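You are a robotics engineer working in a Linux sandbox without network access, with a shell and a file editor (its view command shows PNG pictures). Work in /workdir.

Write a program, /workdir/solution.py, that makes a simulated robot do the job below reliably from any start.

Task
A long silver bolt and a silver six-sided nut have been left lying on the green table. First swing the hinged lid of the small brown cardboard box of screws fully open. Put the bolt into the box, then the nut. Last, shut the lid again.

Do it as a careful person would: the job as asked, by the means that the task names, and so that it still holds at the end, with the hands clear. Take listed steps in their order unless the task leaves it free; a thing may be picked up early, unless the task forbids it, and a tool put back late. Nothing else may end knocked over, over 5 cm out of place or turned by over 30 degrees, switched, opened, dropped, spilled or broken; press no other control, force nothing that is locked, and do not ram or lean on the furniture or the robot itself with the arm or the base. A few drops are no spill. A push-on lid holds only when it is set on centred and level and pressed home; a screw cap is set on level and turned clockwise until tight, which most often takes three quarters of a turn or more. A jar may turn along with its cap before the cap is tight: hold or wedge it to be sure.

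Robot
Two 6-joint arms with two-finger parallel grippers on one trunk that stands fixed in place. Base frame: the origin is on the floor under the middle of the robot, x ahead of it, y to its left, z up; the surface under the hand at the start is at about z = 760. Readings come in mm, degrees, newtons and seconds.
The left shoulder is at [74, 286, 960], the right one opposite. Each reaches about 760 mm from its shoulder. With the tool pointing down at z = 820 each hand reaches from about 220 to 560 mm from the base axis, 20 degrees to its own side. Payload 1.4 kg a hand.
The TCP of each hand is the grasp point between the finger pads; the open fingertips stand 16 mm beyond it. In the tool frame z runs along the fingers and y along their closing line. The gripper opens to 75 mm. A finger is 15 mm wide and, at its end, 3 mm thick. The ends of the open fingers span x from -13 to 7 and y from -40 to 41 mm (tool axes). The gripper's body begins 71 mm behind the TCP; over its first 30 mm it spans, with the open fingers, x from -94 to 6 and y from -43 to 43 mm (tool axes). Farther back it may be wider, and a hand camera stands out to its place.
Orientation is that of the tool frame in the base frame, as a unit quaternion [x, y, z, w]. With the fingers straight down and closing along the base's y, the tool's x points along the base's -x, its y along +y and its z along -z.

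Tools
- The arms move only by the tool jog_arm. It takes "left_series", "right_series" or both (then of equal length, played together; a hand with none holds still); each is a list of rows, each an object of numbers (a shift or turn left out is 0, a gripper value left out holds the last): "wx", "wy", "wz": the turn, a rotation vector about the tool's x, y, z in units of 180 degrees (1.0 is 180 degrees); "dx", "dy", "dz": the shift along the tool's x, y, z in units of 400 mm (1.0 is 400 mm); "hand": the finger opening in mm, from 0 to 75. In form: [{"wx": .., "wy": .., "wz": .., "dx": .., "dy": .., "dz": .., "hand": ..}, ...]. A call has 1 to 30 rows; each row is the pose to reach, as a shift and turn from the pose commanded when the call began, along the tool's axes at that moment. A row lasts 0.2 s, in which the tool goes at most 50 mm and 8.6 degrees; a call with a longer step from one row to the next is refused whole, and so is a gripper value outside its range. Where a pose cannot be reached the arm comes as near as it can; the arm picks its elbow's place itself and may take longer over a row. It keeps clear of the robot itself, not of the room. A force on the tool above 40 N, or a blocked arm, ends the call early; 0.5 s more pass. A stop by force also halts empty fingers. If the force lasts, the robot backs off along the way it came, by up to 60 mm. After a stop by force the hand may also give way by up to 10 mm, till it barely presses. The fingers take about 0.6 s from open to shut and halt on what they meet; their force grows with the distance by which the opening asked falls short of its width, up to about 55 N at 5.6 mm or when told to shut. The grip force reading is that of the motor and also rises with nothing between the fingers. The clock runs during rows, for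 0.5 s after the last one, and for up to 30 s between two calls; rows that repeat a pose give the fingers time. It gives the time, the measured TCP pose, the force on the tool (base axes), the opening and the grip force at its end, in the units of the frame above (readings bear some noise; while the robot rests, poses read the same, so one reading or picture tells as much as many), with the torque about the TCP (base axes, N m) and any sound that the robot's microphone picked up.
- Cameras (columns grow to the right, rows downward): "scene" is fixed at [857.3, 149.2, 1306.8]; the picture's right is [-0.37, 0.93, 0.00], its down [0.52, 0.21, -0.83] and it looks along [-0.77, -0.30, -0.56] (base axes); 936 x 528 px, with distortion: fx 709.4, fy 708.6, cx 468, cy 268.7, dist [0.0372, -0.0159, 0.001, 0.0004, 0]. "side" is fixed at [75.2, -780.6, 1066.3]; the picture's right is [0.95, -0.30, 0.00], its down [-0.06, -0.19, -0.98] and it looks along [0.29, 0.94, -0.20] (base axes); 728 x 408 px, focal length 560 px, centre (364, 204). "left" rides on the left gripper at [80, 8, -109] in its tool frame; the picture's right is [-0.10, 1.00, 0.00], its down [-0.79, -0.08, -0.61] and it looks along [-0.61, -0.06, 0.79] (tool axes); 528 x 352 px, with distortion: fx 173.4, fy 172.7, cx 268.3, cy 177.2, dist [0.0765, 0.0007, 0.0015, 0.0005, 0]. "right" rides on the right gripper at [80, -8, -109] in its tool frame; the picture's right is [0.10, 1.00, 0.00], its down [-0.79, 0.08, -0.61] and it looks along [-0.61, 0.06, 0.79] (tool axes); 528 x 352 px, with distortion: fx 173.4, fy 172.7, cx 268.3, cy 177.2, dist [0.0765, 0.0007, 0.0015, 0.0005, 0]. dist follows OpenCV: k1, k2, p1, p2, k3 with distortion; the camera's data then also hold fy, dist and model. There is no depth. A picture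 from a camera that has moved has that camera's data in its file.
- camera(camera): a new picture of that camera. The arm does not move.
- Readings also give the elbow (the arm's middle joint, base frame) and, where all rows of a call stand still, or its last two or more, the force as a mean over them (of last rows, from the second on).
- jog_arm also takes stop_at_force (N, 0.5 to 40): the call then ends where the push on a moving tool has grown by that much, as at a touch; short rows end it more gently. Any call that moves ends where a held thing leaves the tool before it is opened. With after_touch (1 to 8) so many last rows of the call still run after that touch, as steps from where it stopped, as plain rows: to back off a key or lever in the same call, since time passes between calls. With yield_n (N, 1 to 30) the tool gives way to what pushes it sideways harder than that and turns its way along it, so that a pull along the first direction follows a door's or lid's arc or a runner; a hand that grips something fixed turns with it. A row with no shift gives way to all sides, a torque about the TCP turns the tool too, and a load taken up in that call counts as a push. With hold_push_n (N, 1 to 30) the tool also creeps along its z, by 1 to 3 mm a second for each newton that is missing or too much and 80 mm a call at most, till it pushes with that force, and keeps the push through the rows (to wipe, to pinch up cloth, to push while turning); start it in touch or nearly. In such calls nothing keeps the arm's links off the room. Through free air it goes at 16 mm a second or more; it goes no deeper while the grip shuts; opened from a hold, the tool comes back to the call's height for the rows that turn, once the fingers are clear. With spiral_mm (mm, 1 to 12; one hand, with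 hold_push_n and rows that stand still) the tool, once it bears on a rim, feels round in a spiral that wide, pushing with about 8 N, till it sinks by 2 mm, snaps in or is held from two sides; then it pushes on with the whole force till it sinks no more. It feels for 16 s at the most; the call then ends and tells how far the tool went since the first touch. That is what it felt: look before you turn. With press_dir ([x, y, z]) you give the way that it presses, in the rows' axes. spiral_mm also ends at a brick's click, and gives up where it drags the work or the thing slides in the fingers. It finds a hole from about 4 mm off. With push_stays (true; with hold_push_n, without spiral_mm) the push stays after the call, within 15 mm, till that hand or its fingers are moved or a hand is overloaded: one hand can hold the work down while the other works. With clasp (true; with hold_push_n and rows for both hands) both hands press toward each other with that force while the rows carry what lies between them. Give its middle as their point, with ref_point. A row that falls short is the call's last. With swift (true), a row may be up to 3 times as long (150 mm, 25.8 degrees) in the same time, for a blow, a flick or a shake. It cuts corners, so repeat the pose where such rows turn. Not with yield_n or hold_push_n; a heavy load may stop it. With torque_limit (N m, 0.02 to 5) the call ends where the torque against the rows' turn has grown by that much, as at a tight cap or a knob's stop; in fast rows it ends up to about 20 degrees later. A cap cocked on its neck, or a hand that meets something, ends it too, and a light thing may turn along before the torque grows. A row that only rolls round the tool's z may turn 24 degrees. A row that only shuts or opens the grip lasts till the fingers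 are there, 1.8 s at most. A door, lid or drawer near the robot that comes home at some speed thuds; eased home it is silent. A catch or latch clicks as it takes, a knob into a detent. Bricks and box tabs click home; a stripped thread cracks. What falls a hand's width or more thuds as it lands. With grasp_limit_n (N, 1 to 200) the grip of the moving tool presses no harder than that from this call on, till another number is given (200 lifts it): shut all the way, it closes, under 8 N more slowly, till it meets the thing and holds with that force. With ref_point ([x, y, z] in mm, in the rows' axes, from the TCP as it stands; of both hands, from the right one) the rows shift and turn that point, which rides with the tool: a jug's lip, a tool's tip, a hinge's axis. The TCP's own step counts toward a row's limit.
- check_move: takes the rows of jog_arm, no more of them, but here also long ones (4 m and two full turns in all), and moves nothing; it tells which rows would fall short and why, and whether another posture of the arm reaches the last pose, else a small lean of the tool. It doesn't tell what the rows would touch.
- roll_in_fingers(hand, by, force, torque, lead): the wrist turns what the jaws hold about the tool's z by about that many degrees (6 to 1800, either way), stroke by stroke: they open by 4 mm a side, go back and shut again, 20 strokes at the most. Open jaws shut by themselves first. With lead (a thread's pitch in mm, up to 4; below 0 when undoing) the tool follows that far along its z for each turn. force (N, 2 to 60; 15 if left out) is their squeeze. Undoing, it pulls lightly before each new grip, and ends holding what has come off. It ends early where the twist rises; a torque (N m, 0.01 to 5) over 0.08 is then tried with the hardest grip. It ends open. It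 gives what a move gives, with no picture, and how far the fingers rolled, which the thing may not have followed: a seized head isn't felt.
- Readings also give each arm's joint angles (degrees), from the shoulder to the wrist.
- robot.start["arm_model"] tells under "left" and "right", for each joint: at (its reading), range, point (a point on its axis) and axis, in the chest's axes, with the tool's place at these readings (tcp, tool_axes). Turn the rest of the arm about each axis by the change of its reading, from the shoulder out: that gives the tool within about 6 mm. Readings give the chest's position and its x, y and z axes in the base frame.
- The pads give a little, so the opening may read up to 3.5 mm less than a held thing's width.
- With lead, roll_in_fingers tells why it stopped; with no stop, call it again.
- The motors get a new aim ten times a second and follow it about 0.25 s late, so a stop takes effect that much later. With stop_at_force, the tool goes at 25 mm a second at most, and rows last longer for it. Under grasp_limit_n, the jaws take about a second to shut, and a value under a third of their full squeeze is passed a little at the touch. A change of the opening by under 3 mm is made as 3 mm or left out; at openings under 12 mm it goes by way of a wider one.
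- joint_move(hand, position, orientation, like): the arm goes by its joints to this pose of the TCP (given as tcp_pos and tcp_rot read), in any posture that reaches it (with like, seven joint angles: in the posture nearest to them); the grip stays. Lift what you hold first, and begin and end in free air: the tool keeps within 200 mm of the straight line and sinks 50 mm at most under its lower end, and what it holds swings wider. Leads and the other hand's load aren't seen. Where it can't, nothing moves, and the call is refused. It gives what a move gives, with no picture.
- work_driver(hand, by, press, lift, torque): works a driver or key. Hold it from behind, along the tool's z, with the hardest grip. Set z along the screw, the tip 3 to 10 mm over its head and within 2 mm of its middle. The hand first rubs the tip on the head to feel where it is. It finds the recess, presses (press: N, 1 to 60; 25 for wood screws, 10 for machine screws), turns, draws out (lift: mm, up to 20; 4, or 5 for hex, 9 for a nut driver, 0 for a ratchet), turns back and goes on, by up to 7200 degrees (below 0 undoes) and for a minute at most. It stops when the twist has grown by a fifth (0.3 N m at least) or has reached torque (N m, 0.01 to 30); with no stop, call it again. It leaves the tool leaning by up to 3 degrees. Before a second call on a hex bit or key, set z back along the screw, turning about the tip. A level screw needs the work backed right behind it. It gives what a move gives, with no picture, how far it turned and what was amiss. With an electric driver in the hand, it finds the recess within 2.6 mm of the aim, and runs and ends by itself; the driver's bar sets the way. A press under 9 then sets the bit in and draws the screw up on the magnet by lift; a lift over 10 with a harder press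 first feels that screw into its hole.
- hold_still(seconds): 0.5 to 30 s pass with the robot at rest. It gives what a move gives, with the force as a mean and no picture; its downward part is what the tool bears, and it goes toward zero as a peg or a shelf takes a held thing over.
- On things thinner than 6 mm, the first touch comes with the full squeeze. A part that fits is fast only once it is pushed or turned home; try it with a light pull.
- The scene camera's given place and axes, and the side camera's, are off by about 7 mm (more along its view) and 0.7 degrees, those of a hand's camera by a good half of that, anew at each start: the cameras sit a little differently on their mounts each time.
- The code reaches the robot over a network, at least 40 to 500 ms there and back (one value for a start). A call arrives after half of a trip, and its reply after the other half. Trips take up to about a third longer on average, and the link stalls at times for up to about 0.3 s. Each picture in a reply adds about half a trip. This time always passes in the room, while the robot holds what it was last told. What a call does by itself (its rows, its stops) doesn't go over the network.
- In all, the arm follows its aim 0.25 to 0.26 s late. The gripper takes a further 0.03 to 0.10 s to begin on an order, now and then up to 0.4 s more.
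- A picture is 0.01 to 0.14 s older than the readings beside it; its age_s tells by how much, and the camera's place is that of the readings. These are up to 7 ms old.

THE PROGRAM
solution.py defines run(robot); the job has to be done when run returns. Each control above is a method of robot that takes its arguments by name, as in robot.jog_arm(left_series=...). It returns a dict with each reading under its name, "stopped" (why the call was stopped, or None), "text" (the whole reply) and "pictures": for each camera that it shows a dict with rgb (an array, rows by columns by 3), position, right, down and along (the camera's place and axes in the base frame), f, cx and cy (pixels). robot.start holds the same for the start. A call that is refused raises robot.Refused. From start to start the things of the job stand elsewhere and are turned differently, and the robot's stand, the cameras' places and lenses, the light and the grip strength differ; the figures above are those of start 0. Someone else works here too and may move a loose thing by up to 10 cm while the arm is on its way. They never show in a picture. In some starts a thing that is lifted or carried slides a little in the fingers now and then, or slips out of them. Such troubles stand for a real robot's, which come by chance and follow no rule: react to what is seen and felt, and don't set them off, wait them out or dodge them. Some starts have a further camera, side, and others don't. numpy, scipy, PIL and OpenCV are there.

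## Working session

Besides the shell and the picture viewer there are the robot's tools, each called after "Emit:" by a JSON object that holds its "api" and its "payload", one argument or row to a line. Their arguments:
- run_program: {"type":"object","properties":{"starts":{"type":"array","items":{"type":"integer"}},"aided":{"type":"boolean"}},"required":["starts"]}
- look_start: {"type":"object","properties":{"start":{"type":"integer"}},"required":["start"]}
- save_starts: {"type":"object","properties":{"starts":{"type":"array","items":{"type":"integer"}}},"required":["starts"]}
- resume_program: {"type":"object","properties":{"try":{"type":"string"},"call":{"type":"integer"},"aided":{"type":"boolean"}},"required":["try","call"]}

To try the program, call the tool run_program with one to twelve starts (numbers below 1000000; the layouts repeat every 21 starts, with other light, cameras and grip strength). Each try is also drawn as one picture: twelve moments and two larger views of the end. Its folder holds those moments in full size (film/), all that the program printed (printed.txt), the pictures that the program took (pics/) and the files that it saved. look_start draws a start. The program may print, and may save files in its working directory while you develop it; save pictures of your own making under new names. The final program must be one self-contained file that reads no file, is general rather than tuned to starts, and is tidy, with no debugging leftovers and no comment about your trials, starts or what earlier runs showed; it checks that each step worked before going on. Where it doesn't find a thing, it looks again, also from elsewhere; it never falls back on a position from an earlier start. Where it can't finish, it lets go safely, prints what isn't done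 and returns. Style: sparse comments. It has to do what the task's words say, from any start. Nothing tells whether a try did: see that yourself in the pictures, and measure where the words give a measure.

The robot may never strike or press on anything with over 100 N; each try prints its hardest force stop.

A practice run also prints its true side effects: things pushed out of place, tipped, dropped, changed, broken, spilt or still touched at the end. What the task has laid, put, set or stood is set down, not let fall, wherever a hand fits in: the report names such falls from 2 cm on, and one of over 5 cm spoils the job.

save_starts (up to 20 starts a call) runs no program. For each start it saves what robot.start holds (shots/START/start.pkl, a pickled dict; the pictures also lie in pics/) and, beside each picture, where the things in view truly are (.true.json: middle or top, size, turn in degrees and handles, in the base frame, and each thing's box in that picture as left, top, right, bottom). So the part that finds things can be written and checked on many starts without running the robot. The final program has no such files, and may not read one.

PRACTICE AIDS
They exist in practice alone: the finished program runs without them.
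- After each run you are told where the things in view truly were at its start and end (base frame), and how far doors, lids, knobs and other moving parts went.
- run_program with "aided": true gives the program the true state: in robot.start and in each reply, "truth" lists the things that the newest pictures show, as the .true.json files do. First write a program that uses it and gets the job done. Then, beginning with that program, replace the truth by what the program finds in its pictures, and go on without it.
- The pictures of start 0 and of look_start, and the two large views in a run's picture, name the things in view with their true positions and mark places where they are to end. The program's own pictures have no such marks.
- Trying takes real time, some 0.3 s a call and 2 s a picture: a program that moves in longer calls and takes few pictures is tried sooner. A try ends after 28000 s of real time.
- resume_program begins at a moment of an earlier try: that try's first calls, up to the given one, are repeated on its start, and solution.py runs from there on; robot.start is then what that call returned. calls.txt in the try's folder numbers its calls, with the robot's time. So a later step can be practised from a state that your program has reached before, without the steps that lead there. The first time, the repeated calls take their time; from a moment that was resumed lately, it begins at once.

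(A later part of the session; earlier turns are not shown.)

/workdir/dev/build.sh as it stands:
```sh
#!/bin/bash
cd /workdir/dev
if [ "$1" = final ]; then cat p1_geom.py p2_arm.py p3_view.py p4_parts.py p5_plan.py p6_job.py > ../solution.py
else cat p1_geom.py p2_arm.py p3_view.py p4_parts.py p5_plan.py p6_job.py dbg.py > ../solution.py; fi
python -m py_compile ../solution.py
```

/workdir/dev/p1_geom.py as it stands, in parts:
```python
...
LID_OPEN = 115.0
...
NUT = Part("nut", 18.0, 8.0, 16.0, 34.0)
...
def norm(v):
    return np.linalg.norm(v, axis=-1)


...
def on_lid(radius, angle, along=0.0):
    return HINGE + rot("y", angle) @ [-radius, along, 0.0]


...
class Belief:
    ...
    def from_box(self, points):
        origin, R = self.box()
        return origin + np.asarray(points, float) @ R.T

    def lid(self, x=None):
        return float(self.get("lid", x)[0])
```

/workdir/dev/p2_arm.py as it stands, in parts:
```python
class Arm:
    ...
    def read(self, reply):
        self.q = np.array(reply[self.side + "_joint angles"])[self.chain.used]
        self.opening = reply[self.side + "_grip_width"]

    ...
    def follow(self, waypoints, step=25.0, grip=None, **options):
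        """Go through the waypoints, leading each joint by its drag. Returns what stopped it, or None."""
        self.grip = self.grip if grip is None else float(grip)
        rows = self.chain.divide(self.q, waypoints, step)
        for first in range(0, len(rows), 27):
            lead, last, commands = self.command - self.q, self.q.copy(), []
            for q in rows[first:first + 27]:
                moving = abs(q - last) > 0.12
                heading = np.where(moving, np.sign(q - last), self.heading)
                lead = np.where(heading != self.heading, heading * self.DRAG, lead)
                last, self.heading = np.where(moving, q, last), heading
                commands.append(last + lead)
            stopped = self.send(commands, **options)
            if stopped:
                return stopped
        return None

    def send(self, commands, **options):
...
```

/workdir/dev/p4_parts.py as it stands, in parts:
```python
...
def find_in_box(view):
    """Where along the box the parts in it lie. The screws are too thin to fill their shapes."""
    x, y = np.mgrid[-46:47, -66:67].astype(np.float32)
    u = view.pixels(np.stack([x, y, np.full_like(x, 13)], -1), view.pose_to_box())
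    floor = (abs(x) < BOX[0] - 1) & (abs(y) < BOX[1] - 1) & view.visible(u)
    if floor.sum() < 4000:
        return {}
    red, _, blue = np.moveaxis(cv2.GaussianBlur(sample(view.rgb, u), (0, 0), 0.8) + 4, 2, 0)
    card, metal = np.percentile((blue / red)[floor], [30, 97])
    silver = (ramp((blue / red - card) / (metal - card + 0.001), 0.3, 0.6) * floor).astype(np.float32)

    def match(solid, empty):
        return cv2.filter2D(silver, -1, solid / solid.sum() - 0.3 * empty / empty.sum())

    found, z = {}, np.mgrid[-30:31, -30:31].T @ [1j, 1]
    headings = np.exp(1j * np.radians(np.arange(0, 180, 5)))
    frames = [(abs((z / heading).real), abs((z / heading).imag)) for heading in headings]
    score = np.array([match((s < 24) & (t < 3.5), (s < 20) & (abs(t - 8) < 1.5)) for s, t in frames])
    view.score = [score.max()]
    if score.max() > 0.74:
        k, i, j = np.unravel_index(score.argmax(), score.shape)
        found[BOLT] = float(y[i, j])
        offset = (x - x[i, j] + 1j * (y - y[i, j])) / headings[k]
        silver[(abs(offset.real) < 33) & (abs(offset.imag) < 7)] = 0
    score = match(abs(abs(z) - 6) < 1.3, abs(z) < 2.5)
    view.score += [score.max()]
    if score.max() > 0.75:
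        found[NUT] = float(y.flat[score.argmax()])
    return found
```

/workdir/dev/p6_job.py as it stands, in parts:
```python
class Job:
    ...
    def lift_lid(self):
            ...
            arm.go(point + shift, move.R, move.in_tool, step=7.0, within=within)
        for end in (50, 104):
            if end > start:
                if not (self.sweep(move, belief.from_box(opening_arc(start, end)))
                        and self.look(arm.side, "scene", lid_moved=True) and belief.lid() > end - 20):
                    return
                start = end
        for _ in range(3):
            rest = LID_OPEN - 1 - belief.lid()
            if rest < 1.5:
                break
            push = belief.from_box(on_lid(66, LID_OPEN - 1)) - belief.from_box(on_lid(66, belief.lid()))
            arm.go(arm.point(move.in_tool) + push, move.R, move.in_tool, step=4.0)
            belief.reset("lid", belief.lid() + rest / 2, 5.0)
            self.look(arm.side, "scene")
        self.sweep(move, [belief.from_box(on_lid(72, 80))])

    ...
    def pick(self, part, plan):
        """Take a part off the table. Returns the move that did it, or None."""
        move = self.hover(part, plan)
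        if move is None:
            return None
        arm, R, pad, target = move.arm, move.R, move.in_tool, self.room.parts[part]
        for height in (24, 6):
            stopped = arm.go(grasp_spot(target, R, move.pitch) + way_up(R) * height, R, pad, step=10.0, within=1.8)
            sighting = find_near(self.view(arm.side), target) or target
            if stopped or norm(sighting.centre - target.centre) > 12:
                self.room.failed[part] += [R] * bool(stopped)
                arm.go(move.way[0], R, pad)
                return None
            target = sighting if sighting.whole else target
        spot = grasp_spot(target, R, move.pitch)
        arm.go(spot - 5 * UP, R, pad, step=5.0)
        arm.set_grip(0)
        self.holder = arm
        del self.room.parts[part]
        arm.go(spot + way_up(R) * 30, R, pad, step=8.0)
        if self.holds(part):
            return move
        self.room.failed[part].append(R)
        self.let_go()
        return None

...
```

```bash
cd /workdir/dev; cat p5_plan.py dbg.py tr.sh show.sh pics.py
```

```text
def fill_with_balls(low, high, spacing):
    axes = [np.linspace(a + 0.4 * spacing, b - 0.4 * spacing, max(2, round((b - a) / spacing))) for a, b in zip(low, high)]
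    return [[*centre, 0.55 * spacing] for centre in product(*axes)]


def hand_balls(opening, sign):
    """The hand as balls (tool x, y, z, radius): its fingers, and the rest."""
    heights, fronts, thicks = np.array(FINGER_SLICES, float)[::-1].T
    fingers = []
    for z in np.arange(15.0, -64, -5):
        front, thick = np.interp(z, heights, fronts), np.interp(z, heights, thicks)
        for x, side in product(np.linspace(front + 1, 6, int((7 - front) / 6) + 2), (1, -1)):
            fingers += [[x, side * (opening / 2 + y), z, 1.5] for y in (1.0, thick - 1)]
    rest = [[x, 7.5 * sign, -109, 8] for x in range(0, 70, 10)] + [[80, 7.5 * sign, -116, 22]]
    for block, spacing in zip(HAND_BLOCKS, (12, 16, 22)):
        rest += fill_with_balls(*block, spacing)
    return np.array(fingers), np.array(rest, float)


def part_balls(part, centre, axis):
    half = max(part.length / 2 - 9, 0)
    return np.array([[*(centre + s * axis), 10] for s in np.linspace(-half, half, int(half / 4) + 1)])


def lying(sighting):
    return part_balls(sighting.part, sighting.centre + UP * 7, rot("z", sighting.yaw)[:, 0])


class Room:
    """What the arms must keep clear of. Clutter is all that was never seen in front of the green table."""

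    CELL = 8.0
    CORNER = np.array([240.0, -560.0, TABLE + 4])

    def __init__(self, belief):
        self.belief = belief
        self.cells = self.CORNER + self.CELL * np.moveaxis(np.indices((62, 140, 28)), 0, -1)
        self.free = np.zeros(self.cells.shape[:3], bool)
        self.clutter = None
        self.parts = {}
        self.failed = {BOLT: [], NUT: []}  # how the hand was turned in grasps that came to nothing

    def carve(self, view):
        left = ~self.free
        u = view.pixels(self.cells[left], view.pose())
        green = cv2.morphologyEx(view.green * (view.smooth[..., 1] > 20), cv2.MORPH_OPEN, np.ones((3, 3), np.uint8))
        self.free[left] = view.visible(u) & (sample(green, u) > 0.8)
        self.clutter = None

    def to_clutter(self, points):
        if self.clutter is None:
            origin, R = self.belief.box()
            by_box = (abs(((self.cells[:, :, 0] - origin) @ R)[..., :2]) < BOX[:2] + 25).all(-1)
            self.free[by_box, 0] = True
            table = self.free[:, :, 0]
            taken = binary_opening(np.pad(~table & (table.cumsum(0) > 0), 4, "edge"), np.ones((5, 5)))[4:-4, 4:-4]
            solid = np.pad(taken[..., None] & ~self.free, ((0, 0), (0, 0), (0, 12)))
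            solid[-1, :, 0] = True
            self.clutter = (distance_transform_edt(~solid) - 0.5) * self.CELL
        return map_coordinates(self.clutter, np.moveaxis((points - self.CORNER) / self.CELL, -1, 0), order=1, mode="nearest")

    def to_box(self, points, radius, lid):
        origin, R = self.belief.box()
        local, quads = (points - origin) @ R, box_quads(lid)
        gaps = np.maximum(quads.min((0, 1)) - local, local - quads.max((0, 1))).max(-1)
        near = gaps < radius + 30
        gaps[near] = np.inf
        for quad in quads:
            edges, offset = quad[[1, 3]] - quad[0], local[near] - quad[0]
            foot = np.clip(offset @ edges.T / (edges ** 2).sum(1), 0, 1) @ edges
            gaps[near] = np.minimum(gaps[near], norm(offset - foot))
        return gaps - radius - CARD

    def hides(self, eye, centre, lid):
        """Whether the box is in the way of a camera's view of a spot on the table."""
        origin, R = self.belief.box()
        points = centre + np.array([[9, 0, 8], [-9, 0, 8], [0, 9, 8], [0, -9, 8]])
        return first_hit(box_quads(lid), (eye - origin) @ R, (points - origin) @ R).min() < 1

    def risk(self, arm, q, opening, lid=None, load=None, skip=None, margin=10.0):
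        """A cost for each posture: 0 with room to spare, 1 or more where it would touch something."""
        p, R, axes, joints = arm.chain.joints(q + arm.offset())
        fingers, rest = hand_balls(opening, arm.sign)
        balls = np.concatenate([rest, fingers] if load is None else [rest, fingers, load])
        links = [joints[4] + 25 * axes[4], joints[3], 0.7 * joints[3] + 0.3 * joints[2]]
        points = np.concatenate([np.stack(links, -2), p[..., None, :] + balls[:, :3] @ R.swapaxes(-1, -2)], -2)
        radius = np.concatenate([[42, 48, 40], balls[:, 3]])
        to_base = np.maximum(points[..., 0] - 170, points[..., 2] - 855)
        to_other_arm = points[..., 1] * arm.sign + 225
        gaps = [(self.to_clutter(points) - radius, 18.0), (to_base - radius, 20.0), (to_other_arm - radius, 25.0),
                ((points[..., 2] - TABLE - radius)[..., :len(rest)], 25.0)]
        if lid is not None:
            gaps.append((self.to_box(points, radius, lid), margin))
        for part, sighting in self.parts.items():
            if part is not skip:
                gaps += [(norm(points - ball[:3]) - radius - ball[3], 6.0) for ball in lying(sighting)]
        return np.max([np.maximum(1 - gap.min(-1) / wanted, 0) ** 2 for gap, wanted in gaps], 0)


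Move = namedtuple("Move", "cost arm R in_tool way pitch")


def cheapest(room, options, opening, **conditions):
    """The best move; its own cost is added to those of nearing joint limits and obstacles."""
    ranked = []
    for arm in {option.arm.side: option.arm for option in options}.values():
        mine = [option for option in options if option.arm is arm]
        ways = np.array([option.way for option in mine])
        turns = np.repeat([[option.R] for option in mine], ways.shape[1], 1)
        tools = np.array([option.R @ option.in_tool for option in mine])[:, None]
        q, margin = arm.solve(ways - tools, turns, np.zeros(3))
        strain = np.maximum(12 - margin.min(1), 0) ** 2 / 40 + np.maximum(35 - q[..., 2].min(1), 0) / 5
        ranked += [(o.cost + s, o, w) for o, s, w, m in zip(mine, strain, q, margin.min(1)) if m > 4]
    best = None
    for cost, option, q in sorted(ranked, key=lambda r: r[0]):
        if best and cost >= best.cost:
            break
        risk = room.risk(option.arm, q, opening, **conditions).max()
        if risk < 1 and (best is None or cost + 10 * risk < best.cost):
            best = option._replace(cost=cost + 10 * risk)
    return best


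def pad_point(pitch):
    """The point of the fingertips that goes to the middle of a low part."""
    return TIP + [abs(pitch) / 10 * np.sign(pitch), 0, 0]


def tip_drop(R, in_tool, opening):
    """How far the lowest corner of the fingertips lies under a point of the tool."""
    corners = np.array([[x, y, TIP[2]] for x in (-4, 7) for y in (-opening / 2, opening / 2)])
    return float(((in_tool - corners) @ R[2]).max())


def grip_shift(part, pitch):
    """Along the bolt, the fingers stay clear of the head at whichever end it is."""
    return 0.3 * pitch - 6 if part is BOLT else 0.0


def grasp_spot(sighting, R, pitch):
    """Where the pad point is when the fingertips, around the part, stand on the table."""
    forward = np.cross(UP, R[:, 1])
    forward *= -np.sign(forward @ R[:, 0]) / norm(forward)
    part = sighting.part
    return sighting.centre + grip_shift(part, pitch) * forward + UP * tip_drop(R, pad_point(pitch), part.width)


def way_up(R):
    """Upward, leaning sideways with the fingers."""
    up = UP - (UP @ R[:, 1]) * R[:, 1]
    return up / up[2]


def load_balls(part, pitch):
    R = aim(0, pitch)
    centre = pad_point(pitch) + np.array([-grip_shift(part, pitch), 0, 7 - tip_drop(R, pad_point(pitch), 0)]) @ R
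    return part_balls(part, centre, R[0])


def plan_drop(room, arm, part, pitch, lid, other):
    """How to set a part, gripped with this pitch, on the screws. other: the other part's place along the box."""
    options = []
    places = (12, 0, -12) if part is BOLT else (34, 20, 0, -20, -34)
    for yaw, change, roll, across, along in product((-90, 90), (0, 10, -10), (0, 8, -8, 16, -16), (0, -5, 5), places):
        overlap = max((BOLT.length + NUT.length) / 2 + 4 - abs(along - other), 0)
        R = room.belief.box()[1] @ aim(yaw, pitch + change, roll)
        spot = grasp_spot(Sighting(part, room.belief.from_box([across, along, 0]), 0, True, 1), R, pitch)
        way = [spot + UP * z for z in (BOX[2] + 25, 45, 20 if part is NUT and overlap > 8 else 9)]
        cost = abs(change) / 10 + abs(roll) / 10 + abs(across) / 20 + min(overlap / 4, 4) + (yaw * arm.sign > 0)
        options.append(Move(cost, arm, R, pad_point(pitch), way, pitch))
    return cheapest(room, options, part.width + 8, lid=lid, load=load_balls(part, pitch), skip=part, margin=7.0)


def plan_grasp(room, arms, sighting, lid, then):
    """How to take a part from the table. then(arm, pitch) gives the move that follows, or None."""
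    part, options = sighting.part, []
    for arm, pitch in product(arms, (0, 15, 30)):
        if norm(sighting.centre - arm.chain.point[0]) > 720:
            continue
        after = then(arm, pitch)
        if after is None:
            continue
        for spin, roll in product(range(0, 360, 180 if part is BOLT else 30), (0, 8, -8, 16, -16, 24, -24)):
            if part is NUT and abs(roll) > 16:
                continue
            R = aim(sighting.yaw + spin, pitch, roll)
            way = [grasp_spot(sighting, R, pitch) + way_up(R) * z for z in (60, 30, 0)]
            cost = after.cost + pitch / 12 + (roll / 10) ** 2 + 2 * (spin % 60 > 0) + norm(turn_of(after.R @ R.T)) / 120
            cost += sum(3 * ramp(norm(turn_of(tried @ R.T)), 40, 10) for tried in room.failed[part])
            if not room.hides(way[0] + R @ (arm.eye - pad_point(pitch)), sighting.centre, lid):
                options.append(Move(cost, arm, R, pad_point(pitch), way, pitch))
    return cheapest(room, options, part.opening, lid=lid, skip=part) if options else None


def plan_shift(room, arm, part, pitch):
    """How to lay a part on a free spot beside the box."""
    options = []
    for across, along, yaw in product((-70, -40, -100, -10), (150, 180, 120, 210), (60, 30, 90, 0)):
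        centre = room.belief.from_box([across, along * arm.sign, 0])
        if centre[0] > 320:
            R = aim(-yaw * arm.sign, pitch)
            spot = grasp_spot(Sighting(part, centre, 0, True, 1), R, pitch)
            cost = abs(across + 60) / 40 + abs(along - 150) / 40 + abs(yaw - 60) / 40
            options.append(Move(cost, arm, R, pad_point(pitch), [spot + UP * 60, spot], pitch))
    return cheapest(room, options, part.opening + 20, lid=LID_OPEN, load=load_balls(part, pitch), skip=part, margin=30.0)


def finger_tip(R, toward):
    """The inner tip edge of that open finger which lies farther in the given direction."""
    return TIP + [0, np.sign(R[:, 1] @ toward) * WIDE / 2, 0]


def opening_arc(start, end):
    angles = np.linspace(start, end, int(abs(end - start) / 10) + 2)
    return [on_lid(np.interp(angle, [15, 50], [73, 66]), angle) for angle in angles]


def plan_opening(room, arms, lid):
    """The hand leans forward and lifts the lid's tab with its lower finger."""
    options = []
    if lid < 23:
        way = [[-64, 0, 38], [-52, 0, 36], [-37, 0, 38]] + opening_arc(0, LID_OPEN)[::4]
    else:
        arc = opening_arc(lid - 15, LID_OPEN)
        way = [arc[0] + [-30, 0, 20], arc[0] + [-15, 0, 10], arc[0], arc[-1]]
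    for arm, yaw, lean, swing in product(arms, (-90, 90), (55, 45, 65), (0, 15, -15, 30, -30)):
        R = room.belief.box()[1] @ rot("z", swing) @ rot("y", -lean) @ aim(yaw)
        cost = abs(lean - 55) / 8 + abs(swing) / 8 - arm.sign * room.belief.get("box")[1] / 100
        options.append(Move(cost, arm, R, finger_tip(R, -UP), room.belief.from_box(way), 0))
    return cheapest(room, options, WIDE)


def plan_shutting(room, arms, lid):
    """The far finger reaches behind the lid and draws it down."""
    options, box = [], room.belief.box()[1]
    behind = rot("y", lid) @ (18 * UP)
    for arm, yaw, pitch, lean, along in product(arms, (-90, 90), (0, 15, 30, 45), (0, 10, 18), (0, 25)):
        way = [on_lid(105, lid) + behind, on_lid(62, lid) + behind] + [on_lid(62, a) for a in np.linspace(lid, 0, 9)]
        R = box @ rot("y", -lean) @ aim(yaw, pitch)
        tip = finger_tip(R, box[:, 0]) + [5.5 * (pitch > 0), 0, 0]
        way = room.belief.from_box(np.array(way) + [0, -np.sign(yaw) * along, 0])
        options.append(Move(pitch / 20 + lean / 8 + along / 12, arm, R, tip, way, pitch))
    return cheapest(room, options, WIDE)


def plan_travel(room, arm, goal, opening, **conditions):
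    """Waypoints to a posture: straight if that is safe, else by a higher way, nearer to the robot."""
    (p0, R0), (p1, R1) = arm.pose(), arm.pose(goal)
    middle = (arm.q + goal) / 2
    pm, Rm = arm.pose(middle)
    ends = room.risk(arm, np.array([arm.q, goal]), opening, **conditions).max()
    ways = [[goal]]
    for lift, pull in product((0, 30, 70, 120, 170), (0, 80, 160)):
        height = max(min(p0[2], p1[2]), TABLE + BOX[2] + 40) + lift
        stops = [(p0, R0, arm.q), (pm - [pull, 0, 0], Rm, middle), (p1, R1, goal)]
        solved = [arm.solve(np.array([*p[:2], max(p[2], height)]), R, np.zeros(3), seed) for p, R, seed in stops]
        ways.append([q for q, margin in solved if margin > 2] + [goal])
    best = None
    for way in ways:
        risk = room.risk(arm, arm.chain.divide(arm.q, way, 12.0), opening, **conditions)
        cost = max(risk.max(), ends) + risk.mean() / 2
        if risk.max() <= ends + 0.02 and ends < 0.5:
            return way
        if best is None or cost < best[0]:
            best = cost, way
    return best[1]


def plan_peering(room, arms, lid):
    """A place over the box from which the hand camera sees its whole floor."""
    options = []
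    for arm, yaw, pitch, lean in product(arms, (-90, 90), (0, 15, 30), (0, 10)):
        R = room.belief.box()[1] @ rot("y", -lean) @ aim(yaw, pitch)
        spot = room.belief.from_box([1.5 * lean, np.sign(yaw) * (10 + 1.5 * pitch), 85 + pitch])
        options.append(Move(pitch / 10 + lean / 10 + norm(arm.point() - spot) / 100, arm, R, TIP, [spot], pitch))
    return cheapest(room, options, NUT.opening, lid=lid)


import pickle, time, functools
np.set_printoptions(precision=1, suppress=True, linewidth=200)
LOG, TRACE, STATE = [], open('trace.txt', 'w'), dict(depth=0, truth={}, t=0.0, calls=0)
def note(*a): print('%5.1f #%d ' % (STATE['t'], STATE['calls']) + '  ' * STATE['depth'] + ' '.join(str(x) for x in a), file=TRACE, flush=True)
def brief(x):
    if isinstance(x, Move):
        f = np.degrees(np.arctan2(-x.R[1, 0], -x.R[0, 0]))
        return 'Move(%.1f %s yaw %.0f pitch %s roll %.0f end %s)' % (x.cost, x.arm.side, f, x.pitch, np.degrees(np.arcsin(x.R[2, 1])), np.array(x.way[-1]))
    if isinstance(x, Sighting): return '%s%s yaw %.0f%s' % (x.part.name, x.centre[:2], x.yaw, ('' if x.whole else ' cut') + ' w%.1f' % x.weight)
    if isinstance(x, Part): return x.name
    if isinstance(x, dict): return str({brief(k): v for k, v in x.items()})
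    if isinstance(x, Arm): return x.side
    if isinstance(x, View): return x.name
    if isinstance(x, (list, tuple)) and len(x) < 8: return '[' + ','.join(brief(y) for y in x) + ']'
    if isinstance(x, (float, np.floating)): return '%.2f' % x
    if isinstance(x, np.ndarray) and x.size > 6 or callable(x) or 'dict_values' in str(type(x)) or isinstance(x, (list, Room)): return '.'
    return str(x)
def traced(owner, name, enter=False, extra=None):
    f = getattr(owner, name) if owner else globals()[name]
    def g(*a, **k):
        args = ' '.join(brief(x) for x in a[bool(owner):])
        if enter: note('>', name, args); STATE['depth'] += 1
        t = time.process_time()
        try: r = f(*a, **k)
        finally: STATE['depth'] -= enter
        note('<' if enter else '-', name, '' if enter else args, '=', brief(r), extra(*a, **k) if extra else '', '(%.1fs)' % (time.process_time() - t) if time.process_time() - t > 1.5 and not enter else '')
        return r
    setattr(owner, name, g) if owner else globals().__setitem__(name, g)
def boxstate(j, *a, **k):
    T = STATE['truth']
    return 'box %s lid %.1f' % (j.belief.get('box'), j.belief.lid()) + (' true %s %s' % (T.get('box of screws', {}).get('centre'), T.get('screw box lid', {}).get('now')) if T else '')
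for n in ('survey', 'lift_lid', 'lower_lid', 'pick', 'carry_to_box', 'put_aside', 'let_go', 'set_down'): traced(Job, n, True)
for n in ('grasp_for_box', 'grasp_for_shift', 'travel', 'peer'): traced(Job, n)
traced(Job, 'look', extra=boxstate)
traced(Job, 'take_stock', extra=lambda j, v: ' '.join(brief(s) for s in j.room.parts.values()))
traced(Arm, 'go', extra=lambda arm, p, R, in_tool=TIP, **k: 'err %s w %.1f' % (arm.point(in_tool) - p, arm.opening))
traced(Arm, 'set_grip', extra=lambda arm, *a, **k: 'w %.1f' % arm.opening)
for n in ('find_near', 'plan_opening', 'plan_shutting', 'find_box'): traced(None, n)
traced(None, 'find_in_box', extra=lambda v: 'score %s' % np.round(getattr(v, 'score', -1), 2).tolist())
CALLS = []
_trim = Arm.trim
def trim(self):
    e = self.command - self.q - self.heading * self.DRAG
    if abs(e).max() > 0.8: note('trim', np.round(e, 2).tolist())
    _trim(self)
Arm.trim = trim
class Spy:
    def __init__(self, robot): self.robot, self.start, self.Refused = robot, robot.start, robot.Refused
    def __getattr__(self, name):
        def f(**k):
            r = getattr(self.robot, name)(**k)
            CALLS.append((name, k, {a: b for a, b in r.items() if a not in ('pictures', 'truth')}))
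            if 'out of reach' in r.get('text', ''): note('STOP reach', [l for l in r['text'].split('\n') if 'out of reach' in l])
            STATE['calls'] += 1; STATE['t'] = r.get('t', STATE['t'])
            for t in r.get('truth', []):
                if 'centre' in t: STATE['truth'][t['name']] = t
            for t in r.get('truth', []):
                if 'M5' in t['name']:
                    S = STATE.setdefault('screws', {}); b = np.array(STATE['truth']['box of screws']['centre'])
                    c = np.array(t['centre']) - b; key = (round((c[0] + 24) / 16), round(c[1] / 34))
                    STATE['worst'] = max(STATE.get('worst', 0), abs(wrap(t['yaw'] + 11, 180)))
            if r.get('stopped'): note('STOPPED', r['stopped'])
            if 'sound' in r.get('text', '').lower() or 'heard' in r.get('text', '').lower(): note('SOUND', [l for l in r['text'].split('\n') if 'sound' in l.lower() or 'heard' in l.lower()])
            return r
        return f
_view = Job.view
def view(self, name, picture=None):
    picture = picture or self.robot.camera(camera=name)['pictures'][name]
    v = _view(self, name, picture); B = self.belief
    LOG.append(dict(tag=STATE['calls'], name=name, pic=picture, x=B.x.copy(), P=B.P.copy(), index=dict(B.index), q={k: a.q for k, a in self.arms.items()}, w={k: a.opening for k, a in self.arms.items()}, truth=dict(STATE['truth'])))
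    return v
Job.view = view
_run = run
def run(robot):
    try: _run(Spy(robot))
    finally: note('END worst screw', STATE.get('worst'), [(n[6:], t['centre'], t['yaw'], t['tilt']) for n, t in STATE['truth'].items() if 'spare' in n]); pickle.dump([robot.start] + LOG, open('log.pkl', 'wb')); pickle.dump(CALLS, open('calls.pkl', 'wb'))
#!/bin/bash
for d in /workdir/runs/$1_start*; do echo "== ${d##*_}: $(tail -1 $d/printed.txt | cut -c1-100) | $(grep 'STOP\|< pick.*None\|find_in_box\|END\|> let_go\|> put_aside\|travel.*False\|find_near.*= None\|look.*= None\|< carry.*None' $d/trace.txt | sed 's/  */ /g; s/ end \[[^]]*\]//; s/^[ 0-9.]*//; s/- find_in_box [a-z]* = //; s/\(\.[0-9][0-9]\)[0-9]*/\1/g' | cut -c1-140 | head -${2:-12} | tr '\n' '|') lifts $(grep -c '> lift' $d/trace.txt) lowers $(grep -c '> lower' $d/trace.txt)"; done
#!/bin/bash
# show.sh RUN lo hi [all]
if [ -z "$4" ]; then F=' - go \|set_grip\|survey\|trim'; else F='zzzz'; fi
grep -v "$F" /workdir/runs/$1/trace.txt | sed 's/  */ /g; s/ true .*\] / T /' | cut -c1-150 | awk -F'#' -v lo=$2 -v hi=$3 '{split($2,a," "); if (a[1]>=lo && a[1]<=hi) print}'
import sys,pickle,cv2,numpy as np
from common import grid
ims=[]
for a in sys.argv[1:]:
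    if '_' in a: L=pickle.load(open(f'/workdir/runs/{a}/log.pkl','rb'))[1:]; run=a; continue
    e=[e for e in L if e['tag']==int(a)][0]; im=cv2.resize(e['pic']['rgb'][:,:,::-1],(528,352),interpolation=cv2.INTER_AREA)
    cv2.putText(im,run+' '+a+' '+e['name'],(5,20),0,.6,(0,255,255),1); ims.append(im)
cv2.imwrite('/tmp/a.png',grid(ims,3 if len(ims)>4 else 2))
```

```bash
cd /workdir/dev; for s in 21 22 23 39 6 12; do echo == $s; awk '/> lift_lid/,/< lift_lid/' /workdir/runs/014_start$s/trace.txt | grep 'look' | sed 's/  */ /g; s/ true .*\] / T /' | cut -c1-140 | tail -4; grep -A4 '< lift_lid' /workdir/runs/014_start$s/trace.txt | grep look | sed 's/  */ /g; s/ true .*\] / T /' | cut -c1-140; done
```

```text
== 21
 23.4 #15 - look right scene = [right,scene] box [414. -48.4 -0. ] lid 0.6 T -0.0 
 29.2 #19 - look right scene = [right,scene] box [414. -48.3 -0.1] lid 49.1 T 48.6 (3.1s)
 36.2 #22 - look right scene = [right,scene] box [414.4 -48.1 -0.2] lid 104.5 T 104.2 (2.4s)
 40.4 #25 - look right scene = [right,scene] box [414.8 -47.9 -0.1] lid 112.8 T 112.3 
 48.4 #31 - look scene side right left = [scene,side,right,left] box [415.2 -48.6 -0.1] lid 112.7 T 112.4 (5.4s)
== 22
 20.6 #13 - look left scene = [left,scene] box [411.8 50.9 0.5] lid -0.1 T -0.0 
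 26.0 #17 - look left scene = [left,scene] box [412. 51. 0.6] lid 48.0 T 49.1 (2.2s)
 31.7 #20 - look left scene = [left,scene] box [412. 51.6 1. ] lid 105.5 T 106.0 (2.6s)
 35.8 #23 - look left scene = [left,scene] box [412.1 51.8 1.1] lid 112.9 T 113.3 
 42.4 #29 - look scene side right left = [scene,side,right,left] box [412.8 52.2 1. ] lid 113.0 T 113.3 (5.1s)
== 23
 20.1 #13 - look left scene = [left,scene] box [479.5 47.4 0.1] lid 0.5 T -0.0 
 25.3 #17 - look left scene = [left,scene] box [480.3 47.3 0.1] lid 47.2 T 47.6 (2.7s)
 31.5 #20 - look left scene = [left,scene] box [481.6 47.8 0. ] lid 97.3 T 99.8 (3.3s)
 36.9 #25 - look left scene = [left,scene,side,right] box [482.6 48.2 0.2] lid 114.2 T 116.1 (6.3s)
 50.8 #31 - look scene side right left = [scene,side,right,left] box [483. 48.2 0. ] lid 115.0 T 116.3 (5.4s)
== 39
 21.1 #14 - look left scene = [left,scene] box [421.3 5.4 0.2] lid -1.9 T -0.0 
 26.5 #18 - look left scene = [left,scene] box [421.2 5.1 0.3] lid 52.5 T 50.5 (2.1s)
 32.0 #21 - look left scene = [left,scene] box [420.9 5.7 0.2] lid 101.3 T 102.1 (3.0s)
 36.6 #24 - look left scene = [left,scene] box [421. 5.8 0.2] lid 113.0 T 114.3 
 43.6 #30 - look scene side right left = [scene,side,right,left] box [421.9 6. 0.4] lid 114.7 T 114.3 (5.7s)
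== 6
 55.4 #36 - look right scene = [right,scene] box [413.2 -1.1 0.1] lid 0.3 T -0.0 
 60.2 #40 - look right scene = [right,scene] box [414.2 -1. 0. ] lid 52.6 T 50.8 (2.2s)
 65.8 #43 - look right scene = [right,scene] box [414.3 -1. 0.3] lid 101.5 T 102.5 (3.1s)
 70.3 #46 - look right scene = [right,scene] box [414.3 -1.1 0.3] lid 112.8 T 114.0 
 77.1 #52 - look scene side right left = [scene,side,right,left] box [414.5 -1.2 0.1] lid 113.4 T 114.0 (4.7s)
== 12
 20.0 #12 - look right scene = [right,scene] box [378.9 -47.3 0.2] lid 0.5 T -0.0 
 25.5 #16 - look right scene = [right,scene] box [379.7 -46.5 0.2] lid 46.4 T 47.7 (2.2s)
 31.5 #19 - look right scene = [right,scene] box [379.9 -46.7 0.1] lid 99.8 T 100.7 (2.7s)
 36.5 #22 - look right scene = [right,scene] box [380.5 -46.7 0. ] lid 113.1 T 114.6 
 44.2 #28 - look scene side right left = [scene,side,right,left] box [381.5 -47.2 0.1] lid 113.5 T 114.7 (5.5s)
```

```bash
cd /workdir/dev; cp p*.py bak/; python - <<'E'
import re
s=open('p6_job.py').read()
s=s.replace("""            rest = LID_OPEN - 1 - belief.lid()
            if rest < 1.5:
                break
            push = belief.from_box(on_lid(66, LID_OPEN - 1)) - belief.from_box(on_lid(66, belief.lid()))
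""","""            rest = LID_OPEN - belief.lid()
            if rest < 1.5:
                break
            push = belief.from_box(on_lid(66, LID_OPEN + 0.5)) - belief.from_box(on_lid(66, belief.lid()))
""")
s=s.replace("""            if stopped or norm(sighting.centre - target.centre) > 12:
                self.room.failed[part] += [R] * bool(stopped)
                arm.go""","""            if stopped:
                self.room.failed[part].append(R)
            if stopped or norm(sighting.centre - target.centre) > 12:
                arm.go""")
open('p6_job.py','w').write(s)
s=open('p4_parts.py').read()
s=s.replace("    if score.max() > 0.75:\n        found[NUT]","    if score.max() > 0.82:\n        found[NUT]")
open('p4_parts.py','w').write(s)
E
grep -h "find_in_box" /workdir/runs/01[1-4]*/trace.txt | sed 's/  */ /g' | cut -c1-120 | awk '{$1="";$2="";$3="";$4=""; print}' | sed 's/\(\.[0-9][0-9]\)[0-9]*/\1/g' | tail -40; ./build.sh
```

```text
    right = {} score [0.62, 0.54]
    left = {'bolt': 17.0} score [0.79, 0.52]
    left = {} score [0.44, 0.43]
    left = {'bolt': 9.0} score [0.79, 0.55]
    left = {'bolt': 9.0} score [0.80, 0.70]
    right = {} score [0.63, 0.58]
    left = {'bolt': 15.0} score [0.81, 0.55]
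    right = {'bolt': 8.0} score [0.85, 0.62]
    left = {} score [0.47, 0.43]
    left = {'bolt': 5.0} score [0.75, 0.52]
    right = {'bolt': 9.0, 'nut': -32.0} score [0.81, 0.85]
    right = {} score [0.60, 0.54]
    left = {'bolt': 17.0} score [0.80, 0.56]
    right = {'bolt': 22.0} score [0.89, 0.56]
    right = {} score [0.47, 0.50]
    left = {'bolt': 16.0} score [0.81, 0.60]
    right = {'bolt': 18.0} score [0.80, 0.60]
    left = {} score [0.58, 0.54]
    left = {'bolt': 8.0} score [0.81, 0.56]
    right = {'bolt': 12.0} score [0.81, 0.62]
    left = {} score [0.49, 0.46]
    left = {'bolt': 14.0} score [0.92, 0.69]
    right = {'bolt': 20.0, 'nut': -34.0} score [0.93, 0.85]
    left = {'bolt': 6.0} score [0.89, 0.61]
    right = {'bolt': 11.0, 'nut': -33.0} score [0.93, 0.99]
    left = {'bolt': 5.0, 'nut': 4.0} score [0.87, 0.75]
    left = {'bolt': 4.0} score [0.87, 0.69]
    left = {'bolt': 15.0} score [0.93, 0.73]
    left = {'bolt': 17.0, 'nut': -31.0} score [0.92, 0.79]
    left = {'bolt': 3.0} score [0.89, 0.70]
    right = {'bolt': 14.0} score [0.89, 0.60]
    right = {'bolt': 14.0} score [0.94, 0.64]
    right = {'bolt': 15.0, 'nut': -31.0} score [0.94, 0.93]
```

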